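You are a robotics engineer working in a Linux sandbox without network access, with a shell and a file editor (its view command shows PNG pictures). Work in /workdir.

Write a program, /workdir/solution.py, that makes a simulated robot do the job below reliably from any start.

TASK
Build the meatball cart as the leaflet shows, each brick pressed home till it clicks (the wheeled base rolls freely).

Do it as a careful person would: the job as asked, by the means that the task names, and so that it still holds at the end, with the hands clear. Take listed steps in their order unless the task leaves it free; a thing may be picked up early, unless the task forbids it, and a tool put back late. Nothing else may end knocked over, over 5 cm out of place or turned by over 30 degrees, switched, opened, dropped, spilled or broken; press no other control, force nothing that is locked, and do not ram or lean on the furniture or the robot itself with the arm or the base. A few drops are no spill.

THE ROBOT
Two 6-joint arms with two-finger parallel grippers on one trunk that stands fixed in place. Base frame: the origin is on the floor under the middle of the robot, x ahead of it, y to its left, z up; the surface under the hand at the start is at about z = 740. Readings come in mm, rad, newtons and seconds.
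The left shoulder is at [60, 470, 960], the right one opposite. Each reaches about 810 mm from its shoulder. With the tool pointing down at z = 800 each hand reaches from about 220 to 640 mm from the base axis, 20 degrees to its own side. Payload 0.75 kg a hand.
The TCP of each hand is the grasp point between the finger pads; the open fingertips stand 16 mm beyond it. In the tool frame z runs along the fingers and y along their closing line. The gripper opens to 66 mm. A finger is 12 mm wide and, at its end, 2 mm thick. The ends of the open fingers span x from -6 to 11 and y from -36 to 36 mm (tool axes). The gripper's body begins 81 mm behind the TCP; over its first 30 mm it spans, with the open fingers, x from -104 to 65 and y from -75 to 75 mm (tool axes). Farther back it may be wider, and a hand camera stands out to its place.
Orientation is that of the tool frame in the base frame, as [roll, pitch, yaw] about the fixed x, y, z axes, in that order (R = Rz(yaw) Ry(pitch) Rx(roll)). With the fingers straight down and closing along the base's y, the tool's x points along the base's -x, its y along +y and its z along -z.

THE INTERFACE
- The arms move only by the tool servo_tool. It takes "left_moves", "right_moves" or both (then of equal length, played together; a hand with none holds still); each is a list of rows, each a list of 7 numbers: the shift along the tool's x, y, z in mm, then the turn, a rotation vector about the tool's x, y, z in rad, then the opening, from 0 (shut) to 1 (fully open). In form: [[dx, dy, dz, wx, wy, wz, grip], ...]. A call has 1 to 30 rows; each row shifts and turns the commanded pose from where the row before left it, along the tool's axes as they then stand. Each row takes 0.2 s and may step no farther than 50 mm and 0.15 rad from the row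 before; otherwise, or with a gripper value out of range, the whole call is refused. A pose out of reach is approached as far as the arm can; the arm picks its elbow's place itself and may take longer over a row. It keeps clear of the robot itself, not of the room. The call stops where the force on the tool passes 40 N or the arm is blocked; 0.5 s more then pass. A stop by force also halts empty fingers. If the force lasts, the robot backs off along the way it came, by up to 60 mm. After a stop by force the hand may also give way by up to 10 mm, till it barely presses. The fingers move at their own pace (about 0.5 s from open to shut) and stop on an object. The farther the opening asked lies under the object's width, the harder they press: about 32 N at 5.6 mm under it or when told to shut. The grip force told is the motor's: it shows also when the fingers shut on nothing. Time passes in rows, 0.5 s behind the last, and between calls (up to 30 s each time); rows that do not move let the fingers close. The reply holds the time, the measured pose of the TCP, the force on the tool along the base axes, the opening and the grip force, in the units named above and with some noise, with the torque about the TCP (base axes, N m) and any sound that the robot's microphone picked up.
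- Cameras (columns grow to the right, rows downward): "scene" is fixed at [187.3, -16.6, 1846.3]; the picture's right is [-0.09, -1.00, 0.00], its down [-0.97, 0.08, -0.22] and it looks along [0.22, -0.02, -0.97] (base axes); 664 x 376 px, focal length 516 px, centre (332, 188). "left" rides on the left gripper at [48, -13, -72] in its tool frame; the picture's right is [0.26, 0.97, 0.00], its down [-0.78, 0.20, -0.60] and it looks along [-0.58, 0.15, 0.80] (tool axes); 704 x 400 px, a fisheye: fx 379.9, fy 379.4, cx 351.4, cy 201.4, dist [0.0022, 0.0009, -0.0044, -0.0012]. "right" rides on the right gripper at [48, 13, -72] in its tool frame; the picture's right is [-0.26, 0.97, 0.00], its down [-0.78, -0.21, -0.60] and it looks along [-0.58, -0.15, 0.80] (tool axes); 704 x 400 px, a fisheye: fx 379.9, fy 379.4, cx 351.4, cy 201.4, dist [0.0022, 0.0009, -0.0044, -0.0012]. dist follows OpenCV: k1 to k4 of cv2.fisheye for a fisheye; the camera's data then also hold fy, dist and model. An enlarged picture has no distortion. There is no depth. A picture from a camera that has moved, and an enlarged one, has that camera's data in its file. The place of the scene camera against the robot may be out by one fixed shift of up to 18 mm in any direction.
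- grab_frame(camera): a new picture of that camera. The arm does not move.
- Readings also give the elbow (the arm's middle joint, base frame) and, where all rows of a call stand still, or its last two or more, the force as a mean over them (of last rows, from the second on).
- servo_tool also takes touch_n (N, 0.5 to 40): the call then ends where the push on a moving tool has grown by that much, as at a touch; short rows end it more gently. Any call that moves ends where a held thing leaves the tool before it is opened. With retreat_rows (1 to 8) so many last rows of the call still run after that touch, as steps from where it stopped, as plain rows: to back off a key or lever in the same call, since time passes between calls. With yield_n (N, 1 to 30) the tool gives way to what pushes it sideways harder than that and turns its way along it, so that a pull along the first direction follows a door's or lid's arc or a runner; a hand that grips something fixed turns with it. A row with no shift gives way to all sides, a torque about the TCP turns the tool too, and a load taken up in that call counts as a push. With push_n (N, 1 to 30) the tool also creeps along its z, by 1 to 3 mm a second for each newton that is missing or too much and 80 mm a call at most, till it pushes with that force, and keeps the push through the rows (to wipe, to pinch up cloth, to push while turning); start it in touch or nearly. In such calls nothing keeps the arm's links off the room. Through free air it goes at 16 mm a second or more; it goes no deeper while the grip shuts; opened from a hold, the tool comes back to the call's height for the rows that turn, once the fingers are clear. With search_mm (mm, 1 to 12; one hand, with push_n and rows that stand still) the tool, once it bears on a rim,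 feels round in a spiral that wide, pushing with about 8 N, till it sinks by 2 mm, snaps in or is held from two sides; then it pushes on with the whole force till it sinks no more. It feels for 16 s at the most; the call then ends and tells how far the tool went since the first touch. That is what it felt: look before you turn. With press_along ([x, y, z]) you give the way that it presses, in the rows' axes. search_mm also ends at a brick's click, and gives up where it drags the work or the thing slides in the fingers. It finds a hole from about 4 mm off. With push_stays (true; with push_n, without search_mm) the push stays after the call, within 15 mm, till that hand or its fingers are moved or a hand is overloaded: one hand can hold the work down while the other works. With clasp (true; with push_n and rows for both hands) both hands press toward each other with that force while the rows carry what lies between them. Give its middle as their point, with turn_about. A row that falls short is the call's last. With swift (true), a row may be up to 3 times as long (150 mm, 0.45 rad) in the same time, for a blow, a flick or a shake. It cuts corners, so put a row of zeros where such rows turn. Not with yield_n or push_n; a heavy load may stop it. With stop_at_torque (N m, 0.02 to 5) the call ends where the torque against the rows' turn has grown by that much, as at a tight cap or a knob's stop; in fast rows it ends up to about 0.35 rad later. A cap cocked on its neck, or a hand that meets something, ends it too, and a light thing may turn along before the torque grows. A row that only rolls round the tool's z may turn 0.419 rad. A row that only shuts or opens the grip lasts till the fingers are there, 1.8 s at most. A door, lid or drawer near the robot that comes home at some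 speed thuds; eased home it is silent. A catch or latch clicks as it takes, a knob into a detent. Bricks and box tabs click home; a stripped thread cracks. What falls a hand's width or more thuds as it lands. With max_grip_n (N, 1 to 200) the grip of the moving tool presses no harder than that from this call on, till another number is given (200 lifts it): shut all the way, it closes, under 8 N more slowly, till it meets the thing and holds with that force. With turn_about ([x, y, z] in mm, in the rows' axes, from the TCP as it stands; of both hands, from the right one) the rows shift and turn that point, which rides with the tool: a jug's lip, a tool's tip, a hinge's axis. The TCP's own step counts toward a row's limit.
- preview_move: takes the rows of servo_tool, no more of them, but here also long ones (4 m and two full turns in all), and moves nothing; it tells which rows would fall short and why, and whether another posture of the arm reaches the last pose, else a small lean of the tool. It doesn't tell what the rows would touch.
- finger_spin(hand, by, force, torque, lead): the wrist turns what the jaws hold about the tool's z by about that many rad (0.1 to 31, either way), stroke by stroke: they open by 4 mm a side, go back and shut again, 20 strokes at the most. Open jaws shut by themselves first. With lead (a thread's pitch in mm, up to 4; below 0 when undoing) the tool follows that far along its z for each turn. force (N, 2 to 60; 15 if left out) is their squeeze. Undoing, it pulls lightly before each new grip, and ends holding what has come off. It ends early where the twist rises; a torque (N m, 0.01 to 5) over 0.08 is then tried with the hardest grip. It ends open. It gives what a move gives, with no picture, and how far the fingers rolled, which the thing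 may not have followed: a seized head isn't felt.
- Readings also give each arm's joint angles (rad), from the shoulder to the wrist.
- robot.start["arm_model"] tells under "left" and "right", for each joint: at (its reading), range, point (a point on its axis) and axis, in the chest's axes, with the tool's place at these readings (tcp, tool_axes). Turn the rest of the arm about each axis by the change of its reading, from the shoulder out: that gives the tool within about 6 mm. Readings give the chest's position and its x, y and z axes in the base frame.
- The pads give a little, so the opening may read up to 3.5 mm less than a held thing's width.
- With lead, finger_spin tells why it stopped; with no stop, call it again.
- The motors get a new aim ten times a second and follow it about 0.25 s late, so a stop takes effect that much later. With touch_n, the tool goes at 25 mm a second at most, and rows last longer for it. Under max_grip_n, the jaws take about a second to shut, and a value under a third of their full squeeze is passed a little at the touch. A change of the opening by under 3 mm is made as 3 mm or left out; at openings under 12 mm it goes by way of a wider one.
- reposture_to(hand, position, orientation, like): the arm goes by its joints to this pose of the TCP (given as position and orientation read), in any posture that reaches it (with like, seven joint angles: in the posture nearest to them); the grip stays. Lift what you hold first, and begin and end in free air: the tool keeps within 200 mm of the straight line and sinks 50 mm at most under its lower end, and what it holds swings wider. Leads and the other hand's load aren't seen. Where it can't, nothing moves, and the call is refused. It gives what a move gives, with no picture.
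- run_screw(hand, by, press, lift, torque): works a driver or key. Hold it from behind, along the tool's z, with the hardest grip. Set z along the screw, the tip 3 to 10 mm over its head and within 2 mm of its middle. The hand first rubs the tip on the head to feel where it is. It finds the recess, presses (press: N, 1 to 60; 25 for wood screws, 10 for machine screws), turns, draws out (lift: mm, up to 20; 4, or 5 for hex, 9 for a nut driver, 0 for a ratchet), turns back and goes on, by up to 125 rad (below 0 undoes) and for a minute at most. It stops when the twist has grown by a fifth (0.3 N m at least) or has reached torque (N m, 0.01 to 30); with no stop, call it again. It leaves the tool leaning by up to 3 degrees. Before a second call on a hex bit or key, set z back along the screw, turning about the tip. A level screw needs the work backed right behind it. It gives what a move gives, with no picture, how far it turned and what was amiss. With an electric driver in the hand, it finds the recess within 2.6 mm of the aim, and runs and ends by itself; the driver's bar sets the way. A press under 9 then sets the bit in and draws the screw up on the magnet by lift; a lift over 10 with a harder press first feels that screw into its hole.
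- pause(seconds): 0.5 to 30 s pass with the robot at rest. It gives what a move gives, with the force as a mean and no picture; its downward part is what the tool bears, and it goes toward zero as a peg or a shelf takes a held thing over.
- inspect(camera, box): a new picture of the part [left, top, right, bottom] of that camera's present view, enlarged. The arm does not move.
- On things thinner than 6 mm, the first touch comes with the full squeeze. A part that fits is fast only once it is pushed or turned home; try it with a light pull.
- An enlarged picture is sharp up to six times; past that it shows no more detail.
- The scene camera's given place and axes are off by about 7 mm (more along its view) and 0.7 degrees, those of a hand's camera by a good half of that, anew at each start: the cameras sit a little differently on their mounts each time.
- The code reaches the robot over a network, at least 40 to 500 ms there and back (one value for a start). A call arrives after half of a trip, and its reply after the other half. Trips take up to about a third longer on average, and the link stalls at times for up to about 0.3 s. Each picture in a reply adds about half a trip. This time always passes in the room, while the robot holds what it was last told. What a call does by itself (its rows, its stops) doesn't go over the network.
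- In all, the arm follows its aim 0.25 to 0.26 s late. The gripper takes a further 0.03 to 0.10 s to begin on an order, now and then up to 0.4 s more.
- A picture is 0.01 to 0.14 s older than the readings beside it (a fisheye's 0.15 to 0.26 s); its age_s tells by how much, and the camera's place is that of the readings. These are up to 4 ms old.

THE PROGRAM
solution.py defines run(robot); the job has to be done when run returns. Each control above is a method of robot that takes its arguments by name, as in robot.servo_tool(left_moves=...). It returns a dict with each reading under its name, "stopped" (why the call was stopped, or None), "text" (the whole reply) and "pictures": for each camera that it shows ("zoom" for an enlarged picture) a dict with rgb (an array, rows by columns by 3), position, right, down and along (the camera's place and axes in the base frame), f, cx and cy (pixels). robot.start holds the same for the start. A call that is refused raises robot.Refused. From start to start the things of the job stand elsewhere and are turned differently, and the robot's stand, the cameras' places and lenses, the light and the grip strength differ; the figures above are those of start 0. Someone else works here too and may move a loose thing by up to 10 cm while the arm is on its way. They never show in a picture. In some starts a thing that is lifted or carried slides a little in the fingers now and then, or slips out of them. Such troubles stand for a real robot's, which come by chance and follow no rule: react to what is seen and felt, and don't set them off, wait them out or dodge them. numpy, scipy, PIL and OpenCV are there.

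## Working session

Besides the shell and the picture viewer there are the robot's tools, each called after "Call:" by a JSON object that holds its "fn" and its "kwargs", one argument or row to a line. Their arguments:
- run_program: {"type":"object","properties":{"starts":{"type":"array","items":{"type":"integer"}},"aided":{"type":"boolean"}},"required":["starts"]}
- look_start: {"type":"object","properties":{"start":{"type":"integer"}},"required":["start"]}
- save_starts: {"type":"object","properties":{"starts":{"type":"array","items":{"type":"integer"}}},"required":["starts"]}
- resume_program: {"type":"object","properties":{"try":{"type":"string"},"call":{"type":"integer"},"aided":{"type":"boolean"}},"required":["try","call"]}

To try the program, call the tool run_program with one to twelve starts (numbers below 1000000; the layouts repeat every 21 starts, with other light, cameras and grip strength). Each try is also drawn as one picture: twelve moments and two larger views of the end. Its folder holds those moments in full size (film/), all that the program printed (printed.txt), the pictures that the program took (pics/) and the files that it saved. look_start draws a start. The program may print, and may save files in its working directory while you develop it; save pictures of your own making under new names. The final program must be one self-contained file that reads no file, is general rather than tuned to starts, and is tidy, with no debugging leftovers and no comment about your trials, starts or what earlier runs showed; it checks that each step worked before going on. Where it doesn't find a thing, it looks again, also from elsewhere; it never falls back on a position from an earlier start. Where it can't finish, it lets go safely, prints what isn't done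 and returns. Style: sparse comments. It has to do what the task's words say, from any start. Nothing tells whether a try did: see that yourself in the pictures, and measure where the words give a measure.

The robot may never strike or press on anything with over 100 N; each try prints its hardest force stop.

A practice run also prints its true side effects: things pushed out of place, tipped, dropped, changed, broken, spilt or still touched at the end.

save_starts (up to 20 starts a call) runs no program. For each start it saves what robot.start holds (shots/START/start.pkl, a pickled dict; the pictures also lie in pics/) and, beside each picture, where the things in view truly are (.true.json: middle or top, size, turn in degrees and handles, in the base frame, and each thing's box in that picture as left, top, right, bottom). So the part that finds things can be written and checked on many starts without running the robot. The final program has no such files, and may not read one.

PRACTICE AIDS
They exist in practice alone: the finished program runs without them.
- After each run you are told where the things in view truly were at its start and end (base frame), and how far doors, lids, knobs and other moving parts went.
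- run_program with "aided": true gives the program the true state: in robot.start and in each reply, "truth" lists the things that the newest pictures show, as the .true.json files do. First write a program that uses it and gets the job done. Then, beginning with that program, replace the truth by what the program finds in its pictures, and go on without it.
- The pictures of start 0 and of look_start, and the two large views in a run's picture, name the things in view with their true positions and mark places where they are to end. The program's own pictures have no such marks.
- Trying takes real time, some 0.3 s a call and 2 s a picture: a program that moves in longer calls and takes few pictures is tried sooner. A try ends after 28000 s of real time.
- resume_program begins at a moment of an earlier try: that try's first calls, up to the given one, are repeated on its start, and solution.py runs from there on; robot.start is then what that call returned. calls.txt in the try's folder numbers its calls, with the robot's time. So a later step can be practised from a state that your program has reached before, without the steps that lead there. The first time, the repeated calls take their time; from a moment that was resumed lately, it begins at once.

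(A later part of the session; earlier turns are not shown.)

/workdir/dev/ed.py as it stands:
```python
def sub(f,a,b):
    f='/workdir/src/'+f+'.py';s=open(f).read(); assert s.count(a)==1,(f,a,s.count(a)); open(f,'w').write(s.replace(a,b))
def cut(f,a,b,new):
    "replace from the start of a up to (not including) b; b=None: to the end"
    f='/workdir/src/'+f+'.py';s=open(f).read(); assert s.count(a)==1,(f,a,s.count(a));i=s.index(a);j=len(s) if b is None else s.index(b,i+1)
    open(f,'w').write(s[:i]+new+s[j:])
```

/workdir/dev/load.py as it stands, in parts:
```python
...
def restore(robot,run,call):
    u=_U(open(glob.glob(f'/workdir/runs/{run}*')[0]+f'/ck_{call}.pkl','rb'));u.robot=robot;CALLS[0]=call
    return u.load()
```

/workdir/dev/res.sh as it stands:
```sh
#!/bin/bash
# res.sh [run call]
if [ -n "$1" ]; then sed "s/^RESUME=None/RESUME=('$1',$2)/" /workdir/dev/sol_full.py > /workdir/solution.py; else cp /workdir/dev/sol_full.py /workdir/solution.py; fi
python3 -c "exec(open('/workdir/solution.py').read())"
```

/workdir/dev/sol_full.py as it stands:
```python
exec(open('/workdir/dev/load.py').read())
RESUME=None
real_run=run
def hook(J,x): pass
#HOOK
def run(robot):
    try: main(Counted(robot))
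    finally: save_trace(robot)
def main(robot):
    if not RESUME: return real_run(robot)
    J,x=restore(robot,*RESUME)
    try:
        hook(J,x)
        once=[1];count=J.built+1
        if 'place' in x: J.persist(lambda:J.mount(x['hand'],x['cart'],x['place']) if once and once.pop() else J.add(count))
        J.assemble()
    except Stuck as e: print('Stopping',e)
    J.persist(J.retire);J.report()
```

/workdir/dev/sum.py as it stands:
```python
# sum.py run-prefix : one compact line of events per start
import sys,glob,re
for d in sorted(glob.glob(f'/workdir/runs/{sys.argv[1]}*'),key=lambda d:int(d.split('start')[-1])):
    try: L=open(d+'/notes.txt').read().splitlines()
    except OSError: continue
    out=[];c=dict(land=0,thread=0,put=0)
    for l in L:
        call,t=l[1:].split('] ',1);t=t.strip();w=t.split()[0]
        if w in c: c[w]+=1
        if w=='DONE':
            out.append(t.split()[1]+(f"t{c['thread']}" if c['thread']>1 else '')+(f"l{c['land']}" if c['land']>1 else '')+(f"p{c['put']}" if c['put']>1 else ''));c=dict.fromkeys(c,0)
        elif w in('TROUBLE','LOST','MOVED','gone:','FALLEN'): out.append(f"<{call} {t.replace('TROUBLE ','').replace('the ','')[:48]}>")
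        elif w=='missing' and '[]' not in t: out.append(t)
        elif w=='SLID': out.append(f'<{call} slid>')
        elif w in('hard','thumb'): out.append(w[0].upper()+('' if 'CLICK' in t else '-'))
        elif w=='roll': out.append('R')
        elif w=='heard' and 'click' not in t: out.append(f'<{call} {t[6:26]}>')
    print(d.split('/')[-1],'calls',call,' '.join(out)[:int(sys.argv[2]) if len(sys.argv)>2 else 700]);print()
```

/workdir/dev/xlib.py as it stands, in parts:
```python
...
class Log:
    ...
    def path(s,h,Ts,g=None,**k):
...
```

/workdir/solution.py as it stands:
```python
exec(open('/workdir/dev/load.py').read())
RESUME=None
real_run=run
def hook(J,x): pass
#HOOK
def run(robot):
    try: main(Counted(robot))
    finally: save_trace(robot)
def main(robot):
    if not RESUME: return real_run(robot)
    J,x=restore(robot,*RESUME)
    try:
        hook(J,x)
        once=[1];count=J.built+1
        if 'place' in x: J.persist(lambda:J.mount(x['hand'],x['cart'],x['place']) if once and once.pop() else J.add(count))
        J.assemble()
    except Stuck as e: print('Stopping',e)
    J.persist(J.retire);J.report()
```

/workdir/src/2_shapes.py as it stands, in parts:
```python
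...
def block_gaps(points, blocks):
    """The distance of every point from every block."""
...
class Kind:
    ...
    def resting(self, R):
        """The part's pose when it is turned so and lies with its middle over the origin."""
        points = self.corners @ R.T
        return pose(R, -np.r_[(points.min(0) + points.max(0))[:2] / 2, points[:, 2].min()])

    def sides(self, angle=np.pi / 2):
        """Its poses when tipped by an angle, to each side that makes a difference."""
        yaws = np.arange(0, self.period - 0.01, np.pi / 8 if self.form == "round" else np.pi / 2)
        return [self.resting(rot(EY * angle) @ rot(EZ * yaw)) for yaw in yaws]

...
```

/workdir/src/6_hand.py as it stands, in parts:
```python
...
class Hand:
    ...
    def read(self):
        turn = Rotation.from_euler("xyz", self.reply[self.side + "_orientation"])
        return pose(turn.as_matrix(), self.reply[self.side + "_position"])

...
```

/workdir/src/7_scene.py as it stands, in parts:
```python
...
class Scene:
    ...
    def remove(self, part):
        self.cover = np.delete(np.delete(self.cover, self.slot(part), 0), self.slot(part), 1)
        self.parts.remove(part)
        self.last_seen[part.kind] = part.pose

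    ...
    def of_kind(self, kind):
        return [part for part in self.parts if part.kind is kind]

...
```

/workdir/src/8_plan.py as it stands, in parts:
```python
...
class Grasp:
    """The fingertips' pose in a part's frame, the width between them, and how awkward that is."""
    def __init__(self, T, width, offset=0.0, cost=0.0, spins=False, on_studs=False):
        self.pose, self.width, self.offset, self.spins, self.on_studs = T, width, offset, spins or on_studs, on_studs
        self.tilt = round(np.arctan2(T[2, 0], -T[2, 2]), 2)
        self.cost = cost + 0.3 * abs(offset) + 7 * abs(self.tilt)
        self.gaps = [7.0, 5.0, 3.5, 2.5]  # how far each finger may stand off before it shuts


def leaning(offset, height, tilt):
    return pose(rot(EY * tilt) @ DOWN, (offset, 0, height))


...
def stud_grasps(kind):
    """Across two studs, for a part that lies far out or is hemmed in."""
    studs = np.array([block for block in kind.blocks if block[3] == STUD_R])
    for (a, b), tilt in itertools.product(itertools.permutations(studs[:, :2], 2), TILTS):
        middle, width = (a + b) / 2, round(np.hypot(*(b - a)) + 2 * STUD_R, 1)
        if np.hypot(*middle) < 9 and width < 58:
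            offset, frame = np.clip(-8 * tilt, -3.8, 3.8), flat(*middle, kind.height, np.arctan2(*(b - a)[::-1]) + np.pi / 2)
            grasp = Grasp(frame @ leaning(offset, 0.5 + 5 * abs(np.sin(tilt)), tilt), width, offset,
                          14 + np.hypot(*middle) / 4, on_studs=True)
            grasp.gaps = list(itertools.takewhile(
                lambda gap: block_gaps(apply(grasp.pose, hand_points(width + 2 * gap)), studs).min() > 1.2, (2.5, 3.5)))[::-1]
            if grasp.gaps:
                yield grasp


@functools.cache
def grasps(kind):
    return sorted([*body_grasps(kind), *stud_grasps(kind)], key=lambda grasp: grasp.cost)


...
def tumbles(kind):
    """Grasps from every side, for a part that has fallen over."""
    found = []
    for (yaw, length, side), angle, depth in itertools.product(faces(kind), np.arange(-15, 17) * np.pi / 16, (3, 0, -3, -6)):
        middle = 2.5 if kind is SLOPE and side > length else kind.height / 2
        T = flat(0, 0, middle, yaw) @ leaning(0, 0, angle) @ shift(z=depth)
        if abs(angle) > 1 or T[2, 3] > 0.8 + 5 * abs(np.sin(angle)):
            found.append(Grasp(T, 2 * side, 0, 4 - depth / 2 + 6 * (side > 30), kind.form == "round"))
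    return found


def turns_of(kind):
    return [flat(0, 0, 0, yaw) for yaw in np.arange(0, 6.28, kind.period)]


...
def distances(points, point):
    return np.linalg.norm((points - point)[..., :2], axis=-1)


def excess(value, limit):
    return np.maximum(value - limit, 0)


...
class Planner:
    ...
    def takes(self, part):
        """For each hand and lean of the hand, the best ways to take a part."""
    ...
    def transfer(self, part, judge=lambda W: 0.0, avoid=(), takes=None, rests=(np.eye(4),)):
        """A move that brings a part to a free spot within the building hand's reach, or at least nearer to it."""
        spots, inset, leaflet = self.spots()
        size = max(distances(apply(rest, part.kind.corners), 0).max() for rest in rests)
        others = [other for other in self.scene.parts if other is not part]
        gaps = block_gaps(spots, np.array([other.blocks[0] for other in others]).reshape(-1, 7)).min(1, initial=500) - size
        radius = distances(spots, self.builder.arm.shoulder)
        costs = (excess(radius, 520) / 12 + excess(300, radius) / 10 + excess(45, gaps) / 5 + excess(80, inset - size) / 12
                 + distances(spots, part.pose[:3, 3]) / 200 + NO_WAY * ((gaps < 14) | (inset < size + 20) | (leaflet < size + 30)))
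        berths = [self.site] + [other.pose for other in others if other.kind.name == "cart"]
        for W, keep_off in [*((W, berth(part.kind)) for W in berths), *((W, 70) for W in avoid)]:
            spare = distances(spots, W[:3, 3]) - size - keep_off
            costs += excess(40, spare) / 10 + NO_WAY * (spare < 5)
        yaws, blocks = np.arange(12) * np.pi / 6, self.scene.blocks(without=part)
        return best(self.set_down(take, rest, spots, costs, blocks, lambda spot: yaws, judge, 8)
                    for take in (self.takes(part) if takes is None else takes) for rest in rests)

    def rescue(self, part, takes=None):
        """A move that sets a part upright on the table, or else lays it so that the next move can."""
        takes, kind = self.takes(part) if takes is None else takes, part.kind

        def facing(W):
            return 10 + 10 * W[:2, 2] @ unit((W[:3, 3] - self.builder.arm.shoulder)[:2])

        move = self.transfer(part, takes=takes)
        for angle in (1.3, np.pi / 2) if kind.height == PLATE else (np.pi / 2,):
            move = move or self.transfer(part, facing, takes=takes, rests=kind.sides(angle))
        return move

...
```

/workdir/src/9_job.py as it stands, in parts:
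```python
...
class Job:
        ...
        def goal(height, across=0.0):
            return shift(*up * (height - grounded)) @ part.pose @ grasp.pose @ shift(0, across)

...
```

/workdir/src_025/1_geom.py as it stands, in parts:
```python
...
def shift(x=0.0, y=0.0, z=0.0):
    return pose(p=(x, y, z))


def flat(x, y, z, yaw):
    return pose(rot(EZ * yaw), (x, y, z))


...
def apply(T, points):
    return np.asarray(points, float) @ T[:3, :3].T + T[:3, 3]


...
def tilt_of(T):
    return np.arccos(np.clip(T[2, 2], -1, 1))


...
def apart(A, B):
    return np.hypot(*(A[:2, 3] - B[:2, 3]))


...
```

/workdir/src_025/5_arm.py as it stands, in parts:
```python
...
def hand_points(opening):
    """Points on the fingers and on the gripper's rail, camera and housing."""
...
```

```bash
cd /workdir && grep -h "pick wheeled" runs/025*/notes.txt | cut -c1-120; python3 -c "
exec(open('/workdir/dev/load.py').read())
studs=np.array([b for b in BASE.blocks if b[3]==STUD_R])
for d,mid in (((16,16),(0,0)),((32,16),(8,0)),((16,0),(0,8))):
  for tilt in TILTS:
    w=round(np.hypot(*d)+9.4,1);off=np.clip(-8*tilt,-3.8,3.8)
    T=flat(*mid,DECK,np.arctan2(d[1],d[0])+np.pi/2)@leaning(off,.5+5*abs(np.sin(tilt)),tilt)
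    print(tilt,[round(block_gaps(apply(T,hand_points(w+2*g)),studs).min(),1) for g in (1.5,2.5,3.5)],end='; ')
  print()"
```

```text
[36] pick wheeled base right [519.   0.] cost 35 tilt 0.62 off 0 z 24.6 open 66.0
[49] pick wheeled base left [602. 326.] cost 23 tilt -0.13 off 0 z 24.6 open 66.0
[49] pick wheeled base left [510. 140.] cost 29 tilt -0.13 off 0 z 24.6 open 66.0
[63] pick wheeled base left [556. 194.] cost 25 tilt -0.13 off 0 z 24.6 open 66.0
[36] pick wheeled base left [659. 382.] cost 32 tilt 0.28 off 0 z 24.6 open 66.0
[63] pick wheeled base left [690. 156.] cost 49 tilt -0.76 off 3.8 z 35.5 open 39.027416997969524
[49] pick wheeled base left [622. 302.] cost 32 tilt 0.13 off -1.04 z 32.7 open 39.027416997969524
0 [0.4, 0.3, 0.2]; 0.13 [0.9, 0.7, 0.5]; -0.13 [0.7, 0.4, 0.2]; 0.28 [0.8, 0.2, -0.2]; -0.28 [0.8, 0.2, -0.2]; 0.45 [0.5, 0.5, 0.5]; -0.45 [0.5, 0.5, 0.5]; 0.62 [1.0, 1.0, 1.0]; -0.62 [1.5, 1.9, 1.6]; 0.76 [-0.0, -0.0, -0.0]; -0.76 [1.0, 1.1, 1.2]; 0.9 [-0.8, -0.6, -0.5]; -0.9 [0.1, 0.3, 0.6]; 
0 [0.2, -0.0, -0.9]; 0.13 [0.0, -0.1, -0.6]; -0.13 [0.3, -0.2, -0.4]; 0.28 [0.3, -0.4, -0.4]; -0.28 [0.6, -0.2, -0.3]; 0.45 [0.6, 0.1, -0.6]; -0.45 [1.1, 0.5, -0.1]; 0.62 [-0.2, -0.2, -0.5]; -0.62 [0.4, 0.4, 0.0]; 0.76 [-0.7, -1.0, -1.0]; -0.76 [-0.2, -0.2, -0.2]; 0.9 [-1.2, -1.5, -1.8]; -0.9 [-0.3, -0.9, -0.9]; 
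0 [1.7, 0.8, 0.2]; 0.13 [1.5, 1.0, 0.5]; -0.13 [1.5, 0.9, 0.5]; 0.28 [1.5, 1.0, 0.5]; -0.28 [1.5, 1.1, 0.5]; 0.45 [1.6, 1.1, 0.6]; -0.45 [1.6, 1.4, 0.6]; 0.62 [1.5, 1.1, 0.6]; -0.62 [1.5, 1.4, 0.6]; 0.76 [1.5, 1.1, 0.6]; -0.76 [1.5, 1.4, 0.6]; 0.9 [0.5, 0.2, 0.2]; -0.9 [1.5, 1.3, 0.4]; 
```

```bash
cd /workdir && cat > /tmp/e3.py <<'E'
import sys; sys.path.insert(0,'/workdir/dev')
from ed import *
cut('8_plan','''            grasp = Grasp(frame @''','''

@functools.cache
def grasps''','''            T = frame @ leaning(offset, 0.5 + 5 * abs(np.sin(tilt)), tilt)
            room = min(block_gaps(apply(T, hand_points(width + 2 * gap)), studs).min() for gap in (1.5, 3.5))
            if room > 0.15:
                yield Grasp(T, width, offset, 14 + np.hypot(*middle) / 4 + 4 * excess(1.5, room), on_studs=True)
''')
sub('8_plan','''        self.gaps = [7.0, 5.0, 3.5, 2.5]  # how far''','''        self.gaps = (3.5, 2.5) if on_studs else (7.0, 5.0, 3.5, 2.5)  # how far''')
E
python3 /tmp/e3.py; cat > dev/t30.py <<'E'
exec(open('/workdir/dev/load.py').read())
J,x=restore(None,'025_start6',126);P=J.planner;S=J.scene
part=S.of_kind(BLUE)[0]
t=time.time();T=P.takes(part);print([(m.hand.side,round(m.cost),m.grasp.tilt,m.grasp.width) for m in T],time.time()-t)
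m=P.transfer(part);print(m.cost,m.goal[:2,3],time.time()-t)
# righting, for every kind lying in every way at a free spot
rng=np.random.default_rng(0)
for p in list(S.parts):
    if apart(p.pose,shift(430,150))<110: S.remove(p)
for k in KINDS[1:]:
    if k in (GREY,BOWLS,LAMP,RIDGE,SOY): continue
    out=[];t=time.time()
    for rest in k.sides()[:4 if k is SLOPE else 2]+[k.resting(DOWN)]:
        p=S.add(k,shift(430,150));p.pose=flat(430,150,TABLE,rng.uniform(0,6.28))@rest;n=''
        for i in range(4):
            m=P.rescue(p)
            if not m: n+='X';break
            n+=f'{tilt_of(m.goal):.1f}>';p.pose=m.goal
            if tilt_of(m.goal)<1.4: break
        out.append(n);S.remove(p)
    print(k.name,out,round(time.time()-t))
E
python3 dev/t30.py
```

```text
[('left', 18, -0.9, 63.6)] 0.2230076789855957
27.521057525955158 [620. 280.] 0.3128855228424072
blue 2x4 brick ['0.0>', '0.0>', 'X'] 0
white 1x4 brick ['1.6>1.6>1.6>1.6>', '1.6>1.6>1.6>1.6>', '1.6>0.0>'] 1
green round brick ['0.0>', '0.0>', '1.6>0.0>'] 1
yellow 3x4 plate ['1.3>', '1.3>', '1.6>0.0>'] 1
black 2x2 plate ['1.3>', 'X'] 0
orange 2x2 brick ['0.0>', '1.6>0.0>'] 0
red 1x1 round brick ['1.6>1.6>1.6>1.6>', 'X'] 1
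window frame ['0.0>', '1.6>1.6>1.6>1.6>', 'X'] 0
red 2x8 plate ['0.0>', '0.0>', '1.3>'] 0
red sloped brick ['0.0>', '1.6>1.6>1.6>1.6>', '1.6>1.6>1.6>1.6>', '1.6>1.6>1.6>1.6>', '1.6>0.0>'] 1
```

```bash
cd /workdir && cat > /tmp/e3.py <<'E'
import sys; sys.path.insert(0,'/workdir/dev')
from ed import *
sub('8_plan','np.arange(-15, 17) * np.pi / 16','np.arange(-31, 32) * np.pi / 32')
sub('8_plan','''        for angle in (1.3, np.pi / 2) if kind.height == PLATE else (np.pi / 2,):''','''        for angle in (0.15, 0.6, 1.3, np.pi / 2) if kind.height == PLATE else (0.15, np.pi / 2):''')
sub('8_plan','''            return 10 + 10 * W[:2, 2] @''','''            return 10 + 10 * W[:2, 2] @''')
E
python3 /tmp/e3.py; sed -i 's/for rest in k.sides()\[:4 if k is SLOPE else 2\]+\[k.resting(DOWN)\]:/for rest in (k.sides()[:4 if k is SLOPE else 2]+[k.resting(DOWN)])*2:/' dev/t30.py; python3 dev/t30.py
```

```text
[('left', 18, -0.9, 63.6)] 0.2214641571044922
27.521057525955158 [620. 280.] 0.31083083152770996
blue 2x4 brick ['0.0>', '0.0>', 'X', '0.2>', '1.6>0.2>', '1.6>0.0>'] 1
white 1x4 brick ['0.0>', '0.0>', '1.6>0.0>', '1.6>0.2>', '1.6>1.6>0.2>', 'X'] 2
green round brick ['1.6>0.0>', '0.0>', 'X', '0.0>', '1.6>0.0>', '1.6>0.0>'] 3
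yellow 3x4 plate ['0.2>', '0.6>', 'X', '0.0>', '0.0>', '1.6>0.0>'] 1
black 2x2 plate ['0.0>', 'X', '0.6>', 'X'] 1
orange 2x2 brick ['0.0>', '1.6>0.0>', '0.0>', 'X'] 1
red 1x1 round brick ['0.0>', '1.6>0.0>', '0.0>', 'X'] 2
window frame ['0.0>', '1.6>0.0>', '1.6>0.0>', '0.2>', '0.0>', '1.6>0.0>'] 1
red 2x8 plate ['0.0>', 'X', 'X', '0.6>', '0.0>', '1.3>'] 1
red sloped brick ['0.0>', '1.6>1.6>1.6>1.6>', '0.2>', '0.0>', '1.6>0.0>', '0.0>', '0.2>', '0.0>', '0.2>', '1.6>0.0>'] 2
```

```bash
cd /workdir && cat > /tmp/e3.py <<'E'
import sys; sys.path.insert(0,'/workdir/dev')
from ed import *
sub('8_plan','''            move = move or self.transfer(part, facing, takes=takes, rests=kind.sides(angle))''','''            rests = [rest @ turn for rest in kind.sides(angle) for turn in turns_of(kind)]
            move = move or self.transfer(part, facing, takes=takes, rests=rests)''')
E
python3 /tmp/e3.py; sed -i 's/\[k.resting(DOWN)\])\*2:/[k.resting(DOWN)])*3:/' dev/t30.py; python3 dev/t30.py | tail -10 | sed "s/'//g"
```

```text
blue 2x4 brick [0.0>, 0.0>, 1.6>0.0>, 0.2>, 1.6>0.2>, 1.6>0.0>, 0.0>, 0.0>, 1.6>0.0>] 2
white 1x4 brick [1.6>0.2>, 1.6>1.6>0.2>, 1.6>0.0>, 1.6>0.2>, 0.2>, 1.6>0.0>, 0.0>, 1.6>0.2>, 1.6>0.0>] 3
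green round brick [0.0>, 0.2>, 1.6>0.0>, 0.0>, 0.0>, 1.6>0.0>, 0.0>, 0.2>, 1.6>0.0>] 4
yellow 3x4 plate [0.6>, 0.0>, 1.6>0.0>, 0.0>, 0.6>, 1.6>0.0>, 0.0>, 0.0>, 1.6>0.0>] 2
black 2x2 plate [0.0>, 1.6>0.0>, 0.6>, 1.6>0.0>, 0.0>, 1.6>0.0>] 1
orange 2x2 brick [0.0>, 1.6>0.0>, 1.6>0.2>, 1.6>0.0>, 0.0>, 1.6>0.0>] 2
red 1x1 round brick [0.0>, 1.6>0.0>, 0.2>, 1.6>0.0>, 1.6>0.2>, 1.6>0.0>] 4
window frame [0.0>, 0.0>, 1.6>0.0>, 0.2>, 0.0>, 1.6>0.0>, 0.2>, 0.0>, 1.6>0.0>] 2
red 2x8 plate [0.0>, X, 1.3>, 0.0>, X, 1.6>0.0>, 0.0>, 0.0>, 1.6>0.0>] 1
red sloped brick [0.2>, 1.6>0.2>, 0.0>, 1.6>1.6>1.6>1.6>, 1.6>0.0>, 0.2>, 1.6>0.2>, 0.2>, 0.2>, 1.6>0.0>, 0.0>, 1.6>1.6>1.6>1.6>, 0.2>, 0.0>, 1.6>0.0>] 3
```

```bash
cd /workdir && cat > /tmp/e3.py <<'E'
import sys; sys.path.insert(0,'/workdir/dev')
from ed import *
sub('8_plan','''        radius = distances(spots, self.builder.arm.shoulder)
        costs = (excess(radius, 520) / 12 + excess(300, radius) / 10''','''        radius, inner = distances(spots, self.builder.arm.shoulder), 300 if rests[0][2, 2] > 0.5 else 430
        costs = (excess(radius, 520) / 12 + excess(inner, radius) / 10''')
E
python3 /tmp/e3.py; python3 dev/t30.py | tail -1 | sed "s/'//g"; dev/res.sh
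```

```text
red sloped brick [0.2>, 1.6>0.2>, 0.0>, 1.6>1.6>1.6>1.6>, 1.6>0.0>, 0.2>, 1.6>0.2>, 0.2>, 0.2>, 1.6>0.0>, 0.0>, 1.6>1.6>1.6>1.6>, 0.2>, 0.0>, 1.6>0.0>] 3
```

Call:
{"fn": "run_program", "kwargs": {
  "starts": [1,4,6,7,9,10]
}}

```text
start 1: the program ran to its end; ended at 1314 s after 801 calls; force stops 1, the hardest at 42 N; side effects: none; picture: runs/027_start1/film.png
truly, at the start (base frame, mm): dark grey wheeled base middle [601.0, 329.0, 758.0], turned -19.0 degrees; blue two-by-four brick middle [315.0, -101.0, 752.0], turned -17.0 degrees; blue two-by-four brick middle [516.0, 132.0, 752.0], turned -12.0 degrees; white one-by-four brick middle [452.0, 263.0, 752.0], turned -81.0 degrees; light green round brick middle [577.0, -321.0, 752.0], turned -140.0 degrees; yellow three-by-four building plate middle [592.0, -124.0, 745.0], turned -170.0 degrees; yellow three-by-four building plate middle [401.0, 383.0, 745.0], turned -33.0 degrees; grey round brick middle [388.0, -103.0, 752.0], turned -41.0 degrees; black two-by-two building plate middle [336.0, 1.0, 745.0], turned 113.0 degrees; orange two-by-two brick middle [399.0, 178.0, 752.0], turned 100.0 degrees; white round brick middle [541.0, 54.0, 752.0], turned -11.0 degrees; red round brick middle [270.0, 380.0, 752.0], turned 67.0 degrees; brown round brick middle [483.0, 0.0, 752.0], turned -16.0 degrees; white one-by-four window frame middle [462.0, 520.0, 761.0], turned -78.0 degrees; white one-by-four window frame middle [285.0, -233.0, 761.0], turned 57.0 degrees; red two-by-eight building plate middle [388.0, -412.0, 745.0], turned -180.0 degrees
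truly, at the end (base frame, mm): dark grey wheeled base middle [497.0, 571.0, 758.0], turned -9.0 degrees; blue two-by-four brick middle [544.0, 564.0, 784.0], turned 81.0 degrees; blue two-by-four brick middle [450.0, 578.0, 784.0], turned 81.0 degrees; white one-by-four brick middle [493.0, 547.0, 784.0], turned -9.0 degrees; light green round brick middle [499.0, 587.0, 784.0], turned -9.0 degrees; yellow three-by-four building plate middle [537.0, 565.0, 797.0], turned 81.0 degrees; yellow three-by-four building plate middle [457.0, 577.0, 796.0], turned -99.0 degrees; grey round brick middle [499.0, 587.0, 803.0], turned -9.0 degrees; black two-by-two building plate middle [499.0, 587.0, 816.0], turned 171.0 degrees; orange two-by-two brick middle [465.0, 576.0, 809.0], turned 171.0 degrees; white round brick middle [526.0, 551.0, 809.0], turned 81.0 degrees; red round brick middle [470.0, 551.0, 809.0], turned -13.0 degrees; brown round brick middle [524.0, 591.0, 809.0], turned 28.0 degrees; white one-by-four window frame middle [442.0, 580.0, 819.0], turned -99.0 degrees; white one-by-four window frame middle [552.0, 563.0, 819.0], turned -99.0 degrees; red two-by-eight building plate middle [358.0, -46.0, 745.0], turned -90.0 degrees
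Stopping: no clear way for the left hand.
Not done: the hands are not clear, as no clear way for the left hand.
Not done: the red 2x8 plate of step 9.
Not done: the white 2x2 brick of step 10.
Not done: the red sloped brick of step 10.
Not done: the red sloped brick of step 10.
Not done: the yellow round brick of step 11.

start 4: the program ran to its end; ended at 1520 s after 904 calls; force stops 1, the hardest at 40 N; side effects: none; picture: runs/027_start4/film.png
truly, at the start (base frame, mm): dark grey wheeled base middle [555.0, 194.0, 758.0], turned 115.0 degrees; blue two-by-four brick middle [551.0, -44.0, 752.0], turned 158.0 degrees; blue two-by-four brick middle [351.0, 202.0, 752.0], turned 86.0 degrees; white one-by-four brick middle [258.0, 15.0, 752.0], turned -99.0 degrees; light green round brick middle [498.0, -353.0, 752.0], turned -29.0 degrees; yellow three-by-four building plate middle [377.0, -270.0, 745.0], turned 58.0 degrees; yellow three-by-four building plate middle [449.0, 418.0, 745.0], turned 75.0 degrees; grey round brick middle [512.0, -170.0, 752.0], turned 15.0 degrees; black two-by-two building plate middle [400.0, -32.0, 745.0], turned -165.0 degrees; orange two-by-two brick middle [580.0, -170.0, 752.0], turned -174.0 degrees; white round brick middle [340.0, -38.0, 752.0], turned -151.0 degrees; red round brick middle [331.0, -85.0, 752.0], turned 126.0 degrees; brown round brick middle [443.0, 85.0, 752.0], turned 7.0 degrees; white one-by-four window frame middle [461.0, -63.0, 761.0], turned 76.0 degrees; white one-by-four window frame middle [553.0, -440.0, 761.0], turned -14.0 degrees; red two-by-eight building plate middle [399.0, -402.0, 745.0], turned 145.0 degrees
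truly, at the end (base frame, mm): dark grey wheeled base middle [391.0, 225.0, 758.0], turned 121.0 degrees; blue two-by-four brick middle [415.0, 183.0, 784.0], turned 31.0 degrees; blue two-by-four brick middle [366.0, 266.0, 784.0], turned -149.0 degrees; white one-by-four brick middle [370.0, 212.0, 784.0], turned -59.0 degrees; light green round brick middle [404.0, 233.0, 784.0], turned 31.0 degrees; yellow three-by-four building plate middle [411.0, 190.0, 797.0], turned -149.0 degrees; yellow three-by-four building plate middle [370.0, 259.0, 797.0], turned 31.0 degrees; black two-by-two building plate middle [404.0, 233.0, 816.0], turned 31.0 degrees; orange two-by-two brick middle [374.0, 252.0, 809.0], turned -149.0 degrees; white round brick middle [393.0, 189.0, 809.0], turned -59.0 degrees; red round brick middle [358.0, 233.0, 809.0], turned 56.0 degrees; brown round brick middle [424.0, 216.0, 809.0], turned 114.0 degrees; white one-by-four window frame middle [362.0, 273.0, 819.0], turned -149.0 degrees; white one-by-four window frame middle [419.0, 177.0, 819.0], turned -149.0 degrees; red two-by-eight building plate middle [391.0, 225.0, 841.0], turned -59.0 degrees; red two-by-three sloped brick middle [411.0, 190.0, 854.0], turned -59.0 degrees
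The cart is built, and every part has clicked.

start 6: the program ran to its end; ended at 1209 s after 662 calls; force stops 39, the hardest at 45 N; side effects: gerobak is still touched; gerobak is still touched; picture: runs/027_start6/film.png
truly, at the start (base frame, mm): dark grey wheeled base middle [682.0, 161.0, 758.0], turned -76.0 degrees; blue two-by-four brick middle [632.0, -543.0, 752.0], turned -91.0 degrees; blue two-by-four brick middle [637.0, 37.0, 752.0], turned -124.0 degrees; white one-by-four brick middle [559.0, 66.0, 752.0], turned -121.0 degrees; light green round brick middle [589.0, -421.0, 752.0], turned 22.0 degrees; yellow three-by-four building plate middle [424.0, -624.0, 745.0], turned -90.0 degrees; yellow three-by-four building plate middle [486.0, -40.0, 745.0], turned 34.0 degrees; grey round brick middle [455.0, -364.0, 752.0], turned -118.0 degrees; black two-by-two building plate middle [519.0, -338.0, 745.0], turned 7.0 degrees; orange two-by-two brick middle [402.0, 280.0, 752.0], turned 83.0 degrees; white round brick middle [387.0, -99.0, 752.0], turned -161.0 degrees; red round brick middle [489.0, -153.0, 752.0], turned 126.0 degrees; brown round brick middle [553.0, 9.0, 752.0], turned -158.0 degrees; white one-by-four window frame middle [428.0, 389.0, 761.0], turned 59.0 degrees; white one-by-four window frame middle [434.0, -195.0, 761.0], turned -176.0 degrees; red two-by-eight building plate middle [572.0, -236.0, 745.0], turned 19.0 degrees
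truly, at the end (base frame, mm): dark grey wheeled base middle [461.0, 197.0, 758.0], turned 180.0 degrees; blue two-by-four brick middle [509.0, 197.0, 784.0], turned 90.0 degrees; blue two-by-four brick middle [413.0, 197.0, 784.0], turned 90.0 degrees; white one-by-four brick middle [461.0, 221.0, 784.0], turned 0.0 degrees; light green round brick middle [461.0, 181.0, 784.0], turned 0.0 degrees; yellow three-by-four building plate middle [501.0, 197.0, 796.0], turned -90.0 degrees; yellow three-by-four building plate middle [421.0, 197.0, 796.0], turned 90.0 degrees; grey round brick middle [461.0, 181.0, 803.0], turned 180.0 degrees; black two-by-two building plate middle [461.0, 181.0, 816.0], turned 180.0 degrees; orange two-by-two brick middle [402.0, 280.0, 752.0], turned 83.0 degrees; white round brick middle [429.0, 213.0, 810.0], turned 0.0 degrees; red round brick middle [489.0, -153.0, 752.0], turned 126.0 degrees; brown round brick middle [553.0, 9.0, 752.0], turned -158.0 degrees; white one-by-four window frame middle [439.0, 126.0, 761.0], turned -33.0 degrees; white one-by-four window frame middle [434.0, -195.0, 761.0], turned -176.0 degrees; red two-by-eight building plate middle [572.0, -236.0, 745.0], turned 19.0 degrees
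Stopping: stopped in row 7 (left hand): the force on the tool passed its limit at 40 N (the readings are from after the stop); the commanded pose is now the measured one.
Not done: the hands are not clear, as stopped in row 7 (left hand): the force on the tool passed its limit at 40 N (the readings are from after the stop); the commanded pose is now the measured one.
Not done: the white round brick of step 6.
Not done: the orange 2x2 brick of step 6.
Not done: the red 1x1 round brick of step 7.
Not done: the brown 1x1 round brick of step 7.
Not done: the window frame of step 8.
Not done: the window frame of step 8.
Not done: the red 2x8 plate of step 9.
Not done: the white 2x2 brick of step 10.
Not done: the red sloped brick of step 10.
Not done: the red sloped brick of step 10.
Not done: the yellow round brick of step 11.

start 7: the program ran to its end; ended at 1032 s after 666 calls; force stops 37, the hardest at 49 N; side effects: gerobak is still touched; gerobak is still touched; gerobak is still touched; picture: runs/027_start7/film.png
truly, at the start (base frame, mm): dark grey wheeled base middle [581.0, 93.0, 758.0], turned -95.0 degrees; blue two-by-four brick middle [527.0, -166.0, 752.0], turned -105.0 degrees; blue two-by-four brick middle [527.0, 482.0, 752.0], turned -161.0 degrees; white one-by-four brick middle [425.0, 249.0, 752.0], turned -37.0 degrees; light green round brick middle [479.0, 23.0, 752.0], turned -139.0 degrees; yellow three-by-four building plate middle [428.0, -423.0, 745.0], turned 169.0 degrees; yellow three-by-four building plate middle [305.0, 176.0, 745.0], turned -33.0 degrees; grey round brick middle [425.0, -111.0, 752.0], turned 26.0 degrees; black two-by-two building plate middle [378.0, -243.0, 745.0], turned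 141.0 degrees; orange two-by-two brick middle [285.0, -62.0, 752.0], turned 126.0 degrees; white round brick middle [405.0, 109.0, 752.0], turned 63.0 degrees; red round brick middle [366.0, 7.0, 752.0], turned -80.0 degrees; brown round brick middle [432.0, -30.0, 752.0], turned 73.0 degrees; white one-by-four window frame middle [315.0, 441.0, 761.0], turned 112.0 degrees; white one-by-four window frame middle [338.0, -52.0, 761.0], turned -78.0 degrees; red two-by-eight building plate middle [573.0, -477.0, 745.0], turned 82.0 degrees
truly, at the end (base frame, mm): dark grey wheeled base middle [437.0, 505.0, 758.0], turned 175.0 degrees; blue two-by-four brick middle [485.0, 500.0, 784.0], turned 85.0 degrees; blue two-by-four brick middle [389.0, 509.0, 784.0], turned -95.0 degrees; white one-by-four brick middle [435.0, 481.0, 784.0], turned -5.0 degrees; light green round brick middle [438.0, 521.0, 784.0], turned 85.0 degrees; yellow three-by-four building plate middle [477.0, 501.0, 797.0], turned 85.0 degrees; yellow three-by-four building plate middle [397.0, 508.0, 797.0], turned -95.0 degrees; grey round brick middle [438.0, 521.0, 803.0], turned 85.0 degrees; black two-by-two building plate middle [378.0, -243.0, 745.0], turned 141.0 degrees; orange two-by-two brick middle [285.0, -62.0, 752.0], turned 126.0 degrees; white round brick middle [405.0, 109.0, 752.0], turned 63.0 degrees; red round brick middle [366.0, 7.0, 752.0], turned -80.0 degrees; brown round brick middle [432.0, -30.0, 752.0], turned 73.0 degrees; white one-by-four window frame middle [315.0, 441.0, 761.0], turned 112.0 degrees; white one-by-four window frame middle [338.0, -52.0, 761.0], turned -78.0 degrees; red two-by-eight building plate middle [573.0, -477.0, 745.0], turned 82.0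 degrees
Stopping: stopped in row 4 (left hand): the force on the tool passed its limit at 40 N (the readings are from after the stop); the commanded pose is now the measured one.
Not done: the hands are not clear, as stopped in row 7 (left hand): the force on the tool passed its limit at 40 N (the readings are from after the stop); the commanded pose is now the measured one.
Not done: the grey round brick of step 5.
Not done: the black 2x2 plate of step 5.
Not done: the white round brick of step 6.
Not done: the orange 2x2 brick of step 6.
Not done: the red 1x1 round brick of step 7.
Not done: the brown 1x1 round brick of step 7.
Not done: the window frame of step 8.
Not done: the window frame of step 8.
Not done: the red 2x8 plate of step 9.
Not done: the white 2x2 brick of step 10.
Not done: the red sloped brick of step 10.
Not done: the red sloped brick of step 10.
Not done: the yellow round brick of step 11.

start 9: the program ran to its end; ended at 886 s after 693 calls; force stops 27, the hardest at 40 N; side effects: none; picture: runs/027_start9/film.png
truly, at the start (base frame, mm): dark grey wheeled base middle [562.0, 401.0, 758.0], turned -78.0 degrees; blue two-by-four brick middle [409.0, -99.0, 752.0], turned -7.0 degrees; blue two-by-four brick middle [285.0, 200.0, 752.0], turned -165.0 degrees; white one-by-four brick middle [437.0, 564.0, 752.0], turned 148.0 degrees; light green round brick middle [429.0, -377.0, 752.0], turned 68.0 degrees; yellow three-by-four building plate middle [285.0, -22.0, 745.0], turned 91.0 degrees; yellow three-by-four building plate middle [341.0, 396.0, 745.0], turned -48.0 degrees; grey round brick middle [304.0, -279.0, 752.0], turned 131.0 degrees; black two-by-two building plate middle [350.0, 48.0,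 745.0], turned 85.0 degrees; orange two-by-two brick middle [507.0, -15.0, 752.0], turned 158.0 degrees; white round brick middle [297.0, -379.0, 752.0], turned 27.0 degrees; red round brick middle [321.0, 261.0, 752.0], turned 48.0 degrees; brown round brick middle [224.0, -75.0, 752.0], turned -160.0 degrees; white one-by-four window frame middle [330.0, 128.0, 761.0], turned -143.0 degrees; white one-by-four window frame middle [458.0, 102.0, 761.0], turned -46.0 degrees; red two-by-eight building plate middle [462.0, -214.0, 745.0], turned -35.0 degrees
truly, at the end (base frame, mm): dark grey wheeled base middle [562.0, 401.0, 758.0], turned -78.0 degrees; blue two-by-four brick middle [409.0, -99.0, 752.0], turned -7.0 degrees; blue two-by-four brick middle [285.0, 200.0, 752.0], turned -165.0 degrees; white one-by-four brick middle [437.0, 564.0, 752.0], turned 148.0 degrees; light green round brick middle [429.0, -377.0, 752.0], turned 68.0 degrees; yellow three-by-four building plate middle [285.0, -22.0, 745.0], turned 91.0 degrees; yellow three-by-four building plate middle [341.0, 396.0, 745.0], turned -48.0 degrees; grey round brick middle [304.0, -279.0, 752.0], turned 131.0 degrees; black two-by-two building plate middle [350.0, 48.0, 745.0], turned 85.0 degrees; orange two-by-two brick middle [507.0, -15.0, 752.0], turned 158.0 degrees; white round brick middle [297.0, -379.0, 752.0], turned 27.0 degrees; red round brick middle [321.0, 261.0, 752.0], turned 48.0 degrees; brown round brick middle [224.0, -75.0, 752.0], turned -160.0 degrees; white one-by-four window frame middle [330.0, 128.0, 761.0], turned -143.0 degrees; white one-by-four window frame middle [458.0, 102.0, 761.0], turned -46.0 degrees; red two-by-eight building plate middle [462.0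, -214.0, 745.0], turned -35.0 degrees
Stopping: stopped in row 7 (right hand): the force on the tool passed its limit at 40 N (the readings are from after the stop); the commanded pose is now the measured one.
Not done: the hands are not clear, as the arm does not follow.
Not done: the blue 2x4 brick of step 2.
Not done: the blue 2x4 brick of step 2.
Not done: the white 1x4 brick of step 3.
Not done: the green round brick of step 3.
Not done: the yellow 3x4 plate of step 4.
Not done: the yellow 3x4 plate of step 4.
Not done: the grey round brick of step 5.
Not done: the black 2x2 plate of step 5.
Not done: the white round brick of step 6.
Not done: the orange 2x2 brick of step 6.
Not done: the red 1x1 round brick of step 7.
Not done: the brown 1x1 round brick of step 7.
Not done: the window frame of step 8.
Not done: the window frame of step 8.
Not done: the red 2x8 plate of step 9.
Not done: the white 2x2 brick of step 10.
Not done: the red sloped brick of step 10.
Not done: the red sloped brick of step 10.
Not done: the yellow round brick of step 11.

start 10: the program ran to its end; ended at 4979 s after 3096 calls; force stops 1, the hardest at 40 N; side effects: none; picture: runs/027_start10/film.png
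truly, at the start (base frame, mm): dark grey wheeled base middle [547.0, 187.0, 758.0], turned 141.0 degrees; blue two-by-four brick middle [586.0, 2.0, 752.0], turned 134.0 degrees; blue two-by-four brick middle [368.0, -15.0, 752.0], turned -164.0 degrees; white one-by-four brick middle [323.0, 67.0, 752.0], turned 70.0 degrees; light green round brick middle [545.0, -199.0, 752.0], turned -42.0 degrees; yellow three-by-four building plate middle [652.0, -310.0, 745.0], turned 150.0 degrees; yellow three-by-four building plate middle [546.0, 317.0, 745.0], turned -157.0 degrees; grey round brick middle [482.0, -369.0, 752.0], turned -78.0 degrees; black two-by-two building plate middle [388.0, -296.0, 745.0], turned 107.0 degrees; orange two-by-two brick middle [412.0, 340.0, 752.0], turned -74.0 degrees; white round brick middle [385.0, -446.0, 752.0], turned 118.0 degrees; red round brick middle [325.0, 307.0, 752.0], turned -88.0 degrees; white one-by-four window frame middle [349.0, 177.0, 761.0], turned -82.0 degrees; white one-by-four window frame middle [544.0, -111.0, 761.0], turned 48.0 degrees; red two-by-eight building plate middle [436.0, -579.0, 745.0], turned 112.0 degrees; red two-by-three sloped brick middle [438.0, -110.0, 752.0], turned -147.0 degrees
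truly, at the end (base frame, mm): dark grey wheeled base middle [635.0, 331.0, 758.0], turned 107.0 degrees; blue two-by-four brick middle [649.0, 285.0, 784.0], turned 17.0 degrees; blue two-by-four brick middle [620.0, 377.0, 784.0], turned -163.0 degrees; white one-by-four brick middle [386.0, 59.0, 752.0], turned 119.0 degrees; light green round brick middle [545.0, -199.0, 752.0], turned -42.0 degrees; yellow three-by-four building plate middle [460.0, 133.0, 745.0], turned 127.0 degrees; grey round brick middle [482.0, -369.0, 752.0], turned -78.0 degrees; black two-by-two building plate middle [388.0, -296.0, 745.0], turned 107.0 degrees; orange two-by-two brick middle [391.0, 202.0, 752.0], turned 144.0 degrees; white round brick middle [385.0, -446.0, 752.0], turned 118.0 degrees; red round brick middle [325.0, 307.0, 752.0], turned -88.0 degrees; white one-by-four window frame middle [349.0, 177.0, 761.0], turned -82.0 degrees; white one-by-four window frame middle [544.0, -111.0, 761.0], turned 48.0 degrees; red two-by-eight building plate middle [436.0, -579.0, 745.0], turned 112.0 degrees; red two-by-three sloped brick middle [438.0, -110.0, 752.0], turned -147.0 degrees; red two-by-three sloped brick middle [510.0, 187.0, 752.0], turned 122.0 degrees
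Stopping: the white 1x4 brick did not click.
Not done: the white 1x4 brick of step 3.
Not done: the green round brick of step 3.
Not done: the yellow 3x4 plate of step 4.
Not done: the yellow 3x4 plate of step 4.
Not done: the grey round brick of step 5.
Not done: the black 2x2 plate of step 5.
Not done: the white round brick of step 6.
Not done: the orange 2x2 brick of step 6.
Not done: the red 1x1 round brick of step 7.
Not done: the brown 1x1 round brick of step 7.
Not done: the window frame of step 8.
Not done: the window frame of step 8.
Not done: the red 2x8 plate of step 9.
Not done: the white 2x2 brick of step 10.
Not done: the red sloped brick of step 10.
Not done: the red sloped brick of step 10.
Not done: the yellow round brick of step 11.
```

```bash
cd /workdir; python3 dev/sum.py 027 520; grep -h -A12 BUG runs/027*/notes.txt | head -20
```

```text
027_start1 calls 801 0p2 1 2 <182 slid> <185 green round brick has turned in fingers> 3l2p2 H T- 4 H T- 5l2 6 <364 slid> 7 8 9 <441 gone: red 1x1 round brick [272. 377.] 441> <441 red 1x1 round brick was not where it had been> <605 slid> <605 red 1x1 round brick does not find its studs> 10t2l17 <647 slid> <649 slid> 11 12 <731 fingers do not get round window frame> <739 fingers do not get round window frame> H 13 <799 arm does not follow> <801 no clear way for left hand> <801 no clear way for left hand> <801 no clear way for left hand>

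027_start4 calls 902 <73 stopped in row 8 (left hand): held thing left to> <73 LOST wheeled base 0.0 [415.43 221.33 789.44]> 0p4 1 2 3 H- T 4l9 H T- 5 <425 slid> 6 7l2 8 9 10l4 11l3 <677 slid> 12 13 R 14 15 <817 slid> 16 H 17 18

027_start6 calls 662 <57 slid> 0p4 <132 slid> 1l8 <270 white 1x4 brick needs another grip> 2 3 H T- 4 H T- 5 6 7 <548 cart is not where it was> <550 slid> <551 stopped in row 8 (left hand): force on tool pass> <554 stopped in row 7 (left hand): force on tool pass> <557 stopped in row 7 (left hand): force on tool pass> <560 stopped in row 7 (left hand): force on tool pass> <563 stopped in row 7 (left hand): force on tool pass> <566 pop> <566 stopped in row 7 (left hand): force on tool pass> <569 stopped in row 7 (left hand): force on to

027_start7 calls 666 0p3 1l2p2 <198 gone: white 1x4 brick [382. 519.] 198> <198 white 1x4 brick was not where it had been> 2 3 H- T 4 H- T 5l5 <411 slid> <414 grey round brick has turned in fingers> <440 slid> <448 slid> <451 cart is not where it was> <460 gone: cart [418. 254.] 460> <462 gone: grey round brick [523. 466.] 462> <462 gone: red sloped brick [433. 427.] 462> <470 FALLEN 0.79 82 [466. 396. 790.] 0.03> <477 stopped in row 16 (left hand): force on tool pas> <480 stopped in row 6 (left hand): force on tool pass> <483 stopped 

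027_start9 calls 693 <33 stopped in row 6 (right hand): force on tool pas> <64 stopped in row 9 (right hand): force on tool pas> <95 stopped in row 9 (right hand): force on tool pas> <128 stopped in row 5 (right hand): force on tool pas> <161 stopped in row 8 (right hand): force on tool pas> <194 stopped in row 5 (right hand): force on tool pas> <227 stopped in row 3 (right hand): force on tool pas> <260 stopped in row 4 (right hand): force on tool pas> <291 stopped in row 9 (right hand): force on tool pas> <324 stopped in row 7 (right

027_start10 calls 3094 <33 stopped in row 8 (right hand): force on tool pas> <75 fingers shut to 0.0 mm on orange 2x2 brick> <79 gone: orange 2x2 brick [408. 336.] 79> <86 fingers shut to 0.0 mm on orange 2x2 brick> <90 gone: orange 2x2 brick [448. 349.] 90> <92 FALLEN 0.24 51 [419. 374. 764.] 3.05> <94 FALLEN 0.29 86 [407. 382. 757.] 1.55> <96 FALLEN 0.53 123 [405. 384. 754.] 1.58> <98 FALLEN 0.11 55 [548. 324. 769.] 3.09> <100 FALLEN 0.84 79 [406. 382. 756.] 1.54> <102 orange 2x2 brick was not where it had been> <106 orange 2x2 brick n
```

```bash
cd /workdir && cat dev/rep.py | head -20; for s in 9 10; do sed -n 1,12p runs/027_start$s/notes.txt | cut -c1-160; python3 dev/rep.py 027_start$s 26 36 right; done
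```

```text
import sys
exec(open('/workdir/dev/load.py').read())
TR=load_trace(glob.glob(f'/workdir/runs/{sys.argv[1]}*')[0]);a,b=int(sys.argv[2]),int(sys.argv[3]);s=sys.argv[4]
for t in TR:
    if t[0]=='reply' and a<=t[1]<=b:
        r=t[3];print(t[1],round(r['time'],1),r[s+'_position'],r[s+'_contact_force'],r[s+'_opening'],r[s+'_grip_force'],r['stopped'] or '',r.get('heard') or '',*( [r[s+'_joint angles']] if len(sys.argv)>5 else []))
[20] fingers left [0.99, 0.99, 0.98, 0.97] [ 4.72 -1.7   1.6 ] [0.01 0.01 0.01]
[33] TROUBLE stopped in row 6 (right hand): the force on the tool passed its limit at 40 N (the readings are from after the stop); the commanded pose is now the
[53] fingers left [0.99, 0.99, 0.97, 0.97] [ 4.67 -1.66  1.59] [0.01 0.01 0.01]
[64] TROUBLE stopped in row 9 (right hand): the force on the tool passed its limit at 40 N (the readings are from after the stop); the commanded pose is now the
[84] fingers left [0.99, 0.99, 0.97, 0.97] [ 4.69 -1.68  1.61] [0.01 0.01 0.01]
[95] TROUBLE stopped in row 9 (right hand): the force on the tool passed its limit at 40 N (the readings are from after the stop); the commanded pose is now the
[115] fingers left [0.99, 0.99, 0.98, 0.98] [ 4.7  -1.64  1.62] [0.01 0.01 0.01]
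[128] TROUBLE stopped in row 5 (right hand): the force on the tool passed its limit at 40 N (the readings are from after the stop); the commanded pose is now th
[148] fingers left [0.99, 0.99, 0.98, 0.96] [ 4.65 -1.63  1.59] [0.01 0.01 0.01]
[161] TROUBLE stopped in row 8 (right hand): the force on the tool passed its limit at 40 N (the readings are from after the stop); the commanded pose is now th
[181] fingers left [0.99, 0.99, 0.97, 0.97] [ 4.64 -1.62  1.58] [0.01 0.01 0.01]
[194] TROUBLE stopped in row 5 (right hand): the force on the tool passed its limit at 40 N (the readings are from after the stop); the commanded pose is now th
27 37.5 [267.8, -195.6, 1061.5] [9.4, 13.0, 4.0] 66.0 0.1  
29 39.8 [168.8, -144.8, 1061.8] [4.8, 13.7, 4.0] 66.0 0.0  
31 42.5 [366.3, -121.8, 1060.3] [-17.8, -20.2, -17.9] 66.0 0.0  
33 44.4 [443.9, -199.6, 1056.6] [-11.0, -6.5, -9.5] 66.0 0.1 stopped in row 6 (right hand): the force on the tool passed its limit at 40 N (the readings are from after the stop); the commanded pose is now the measured one 
34 45.2 [444.8, -200.3, 1056.8] [-11.8, -7.7, -9.5] 66.0 0.0  
35 47.3 [445.0, -200.4, 1057.1] [-11.6, -7.6, -7.4] 66.0 0.2  
36 48.1 [445.4, -200.1, 1058.4] [-16.8, -10.9, -10.6] 66.0 0.0  
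[20] fingers left [0.99, 0.99, 0.98, 0.94] [-2.69  2.27 -0.04] [0.03 0.01 0.03]
[33] TROUBLE stopped in row 8 (right hand): the force on the tool passed its limit at 40 N (the readings are from after the stop); the commanded pose is now the
[53] fingers left [0.99, 0.99, 0.98, 0.95] [-2.69  2.23 -0.03] [0.02 0.03 0.03]
[69] fingers right [0.99, 0.99, 0.98, 0.98] [-0.3  -3.49  2.3 ] [0.02 0.02 0.02]
[69]    grey round brick [521. 229.] -40 {'grey roun': 0.3, 'black 2x2': 0.2} -> dropped
[69]    black 2x2 plate [494. 192.] -45 {'black 2x2': 0.2} -> dropped
[69] missing []
[69] pick orange 2x2 brick left [408. 336.] cost 3 tilt -0.0 off 0 z 6.2 open 45.6  
[71]   look orange 2x2 brick (0.89, 118)
[72]   at [-23.96 -27.94   3.16] [-7.  1. 23.]
[73]   at [-4.45 -4.26 -2.58] [-0.  0.  4.]
[74]   at [ 0.05 -1.63 -0.07] [ 2. -1.  4.]
27 36.6 [266.3, -196.7, 1062.6] [9.0, 10.7, 2.2] 66.0 0.0  
29 38.9 [168.0, -143.5, 1060.3] [-1.1, -4.2, -0.6] 66.0 0.2  
31 41.5 [366.6, -123.9, 1061.4] [-17.0, -19.6, -15.8] 66.0 0.0  
33 44.0 [471.0, -244.5, 1060.0] [-13.7, -7.5, -9.0] 66.0 0.1 stopped in row 8 (right hand): the force on the tool passed its limit at 40 N (the readings are from after the stop); the commanded pose is now the measured one 
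34 44.8 [471.0, -244.4, 1060.0] [-13.3, -7.1, -8.1] 66.0 0.0  
35 46.9 [471.1, -244.2, 1060.1] [-11.9, -7.1, -7.1] 66.0 0.0  
36 47.7 [471.4, -244.5, 1061.4] [-14.9, -8.1, -10.3] 66.0 0.0  
```

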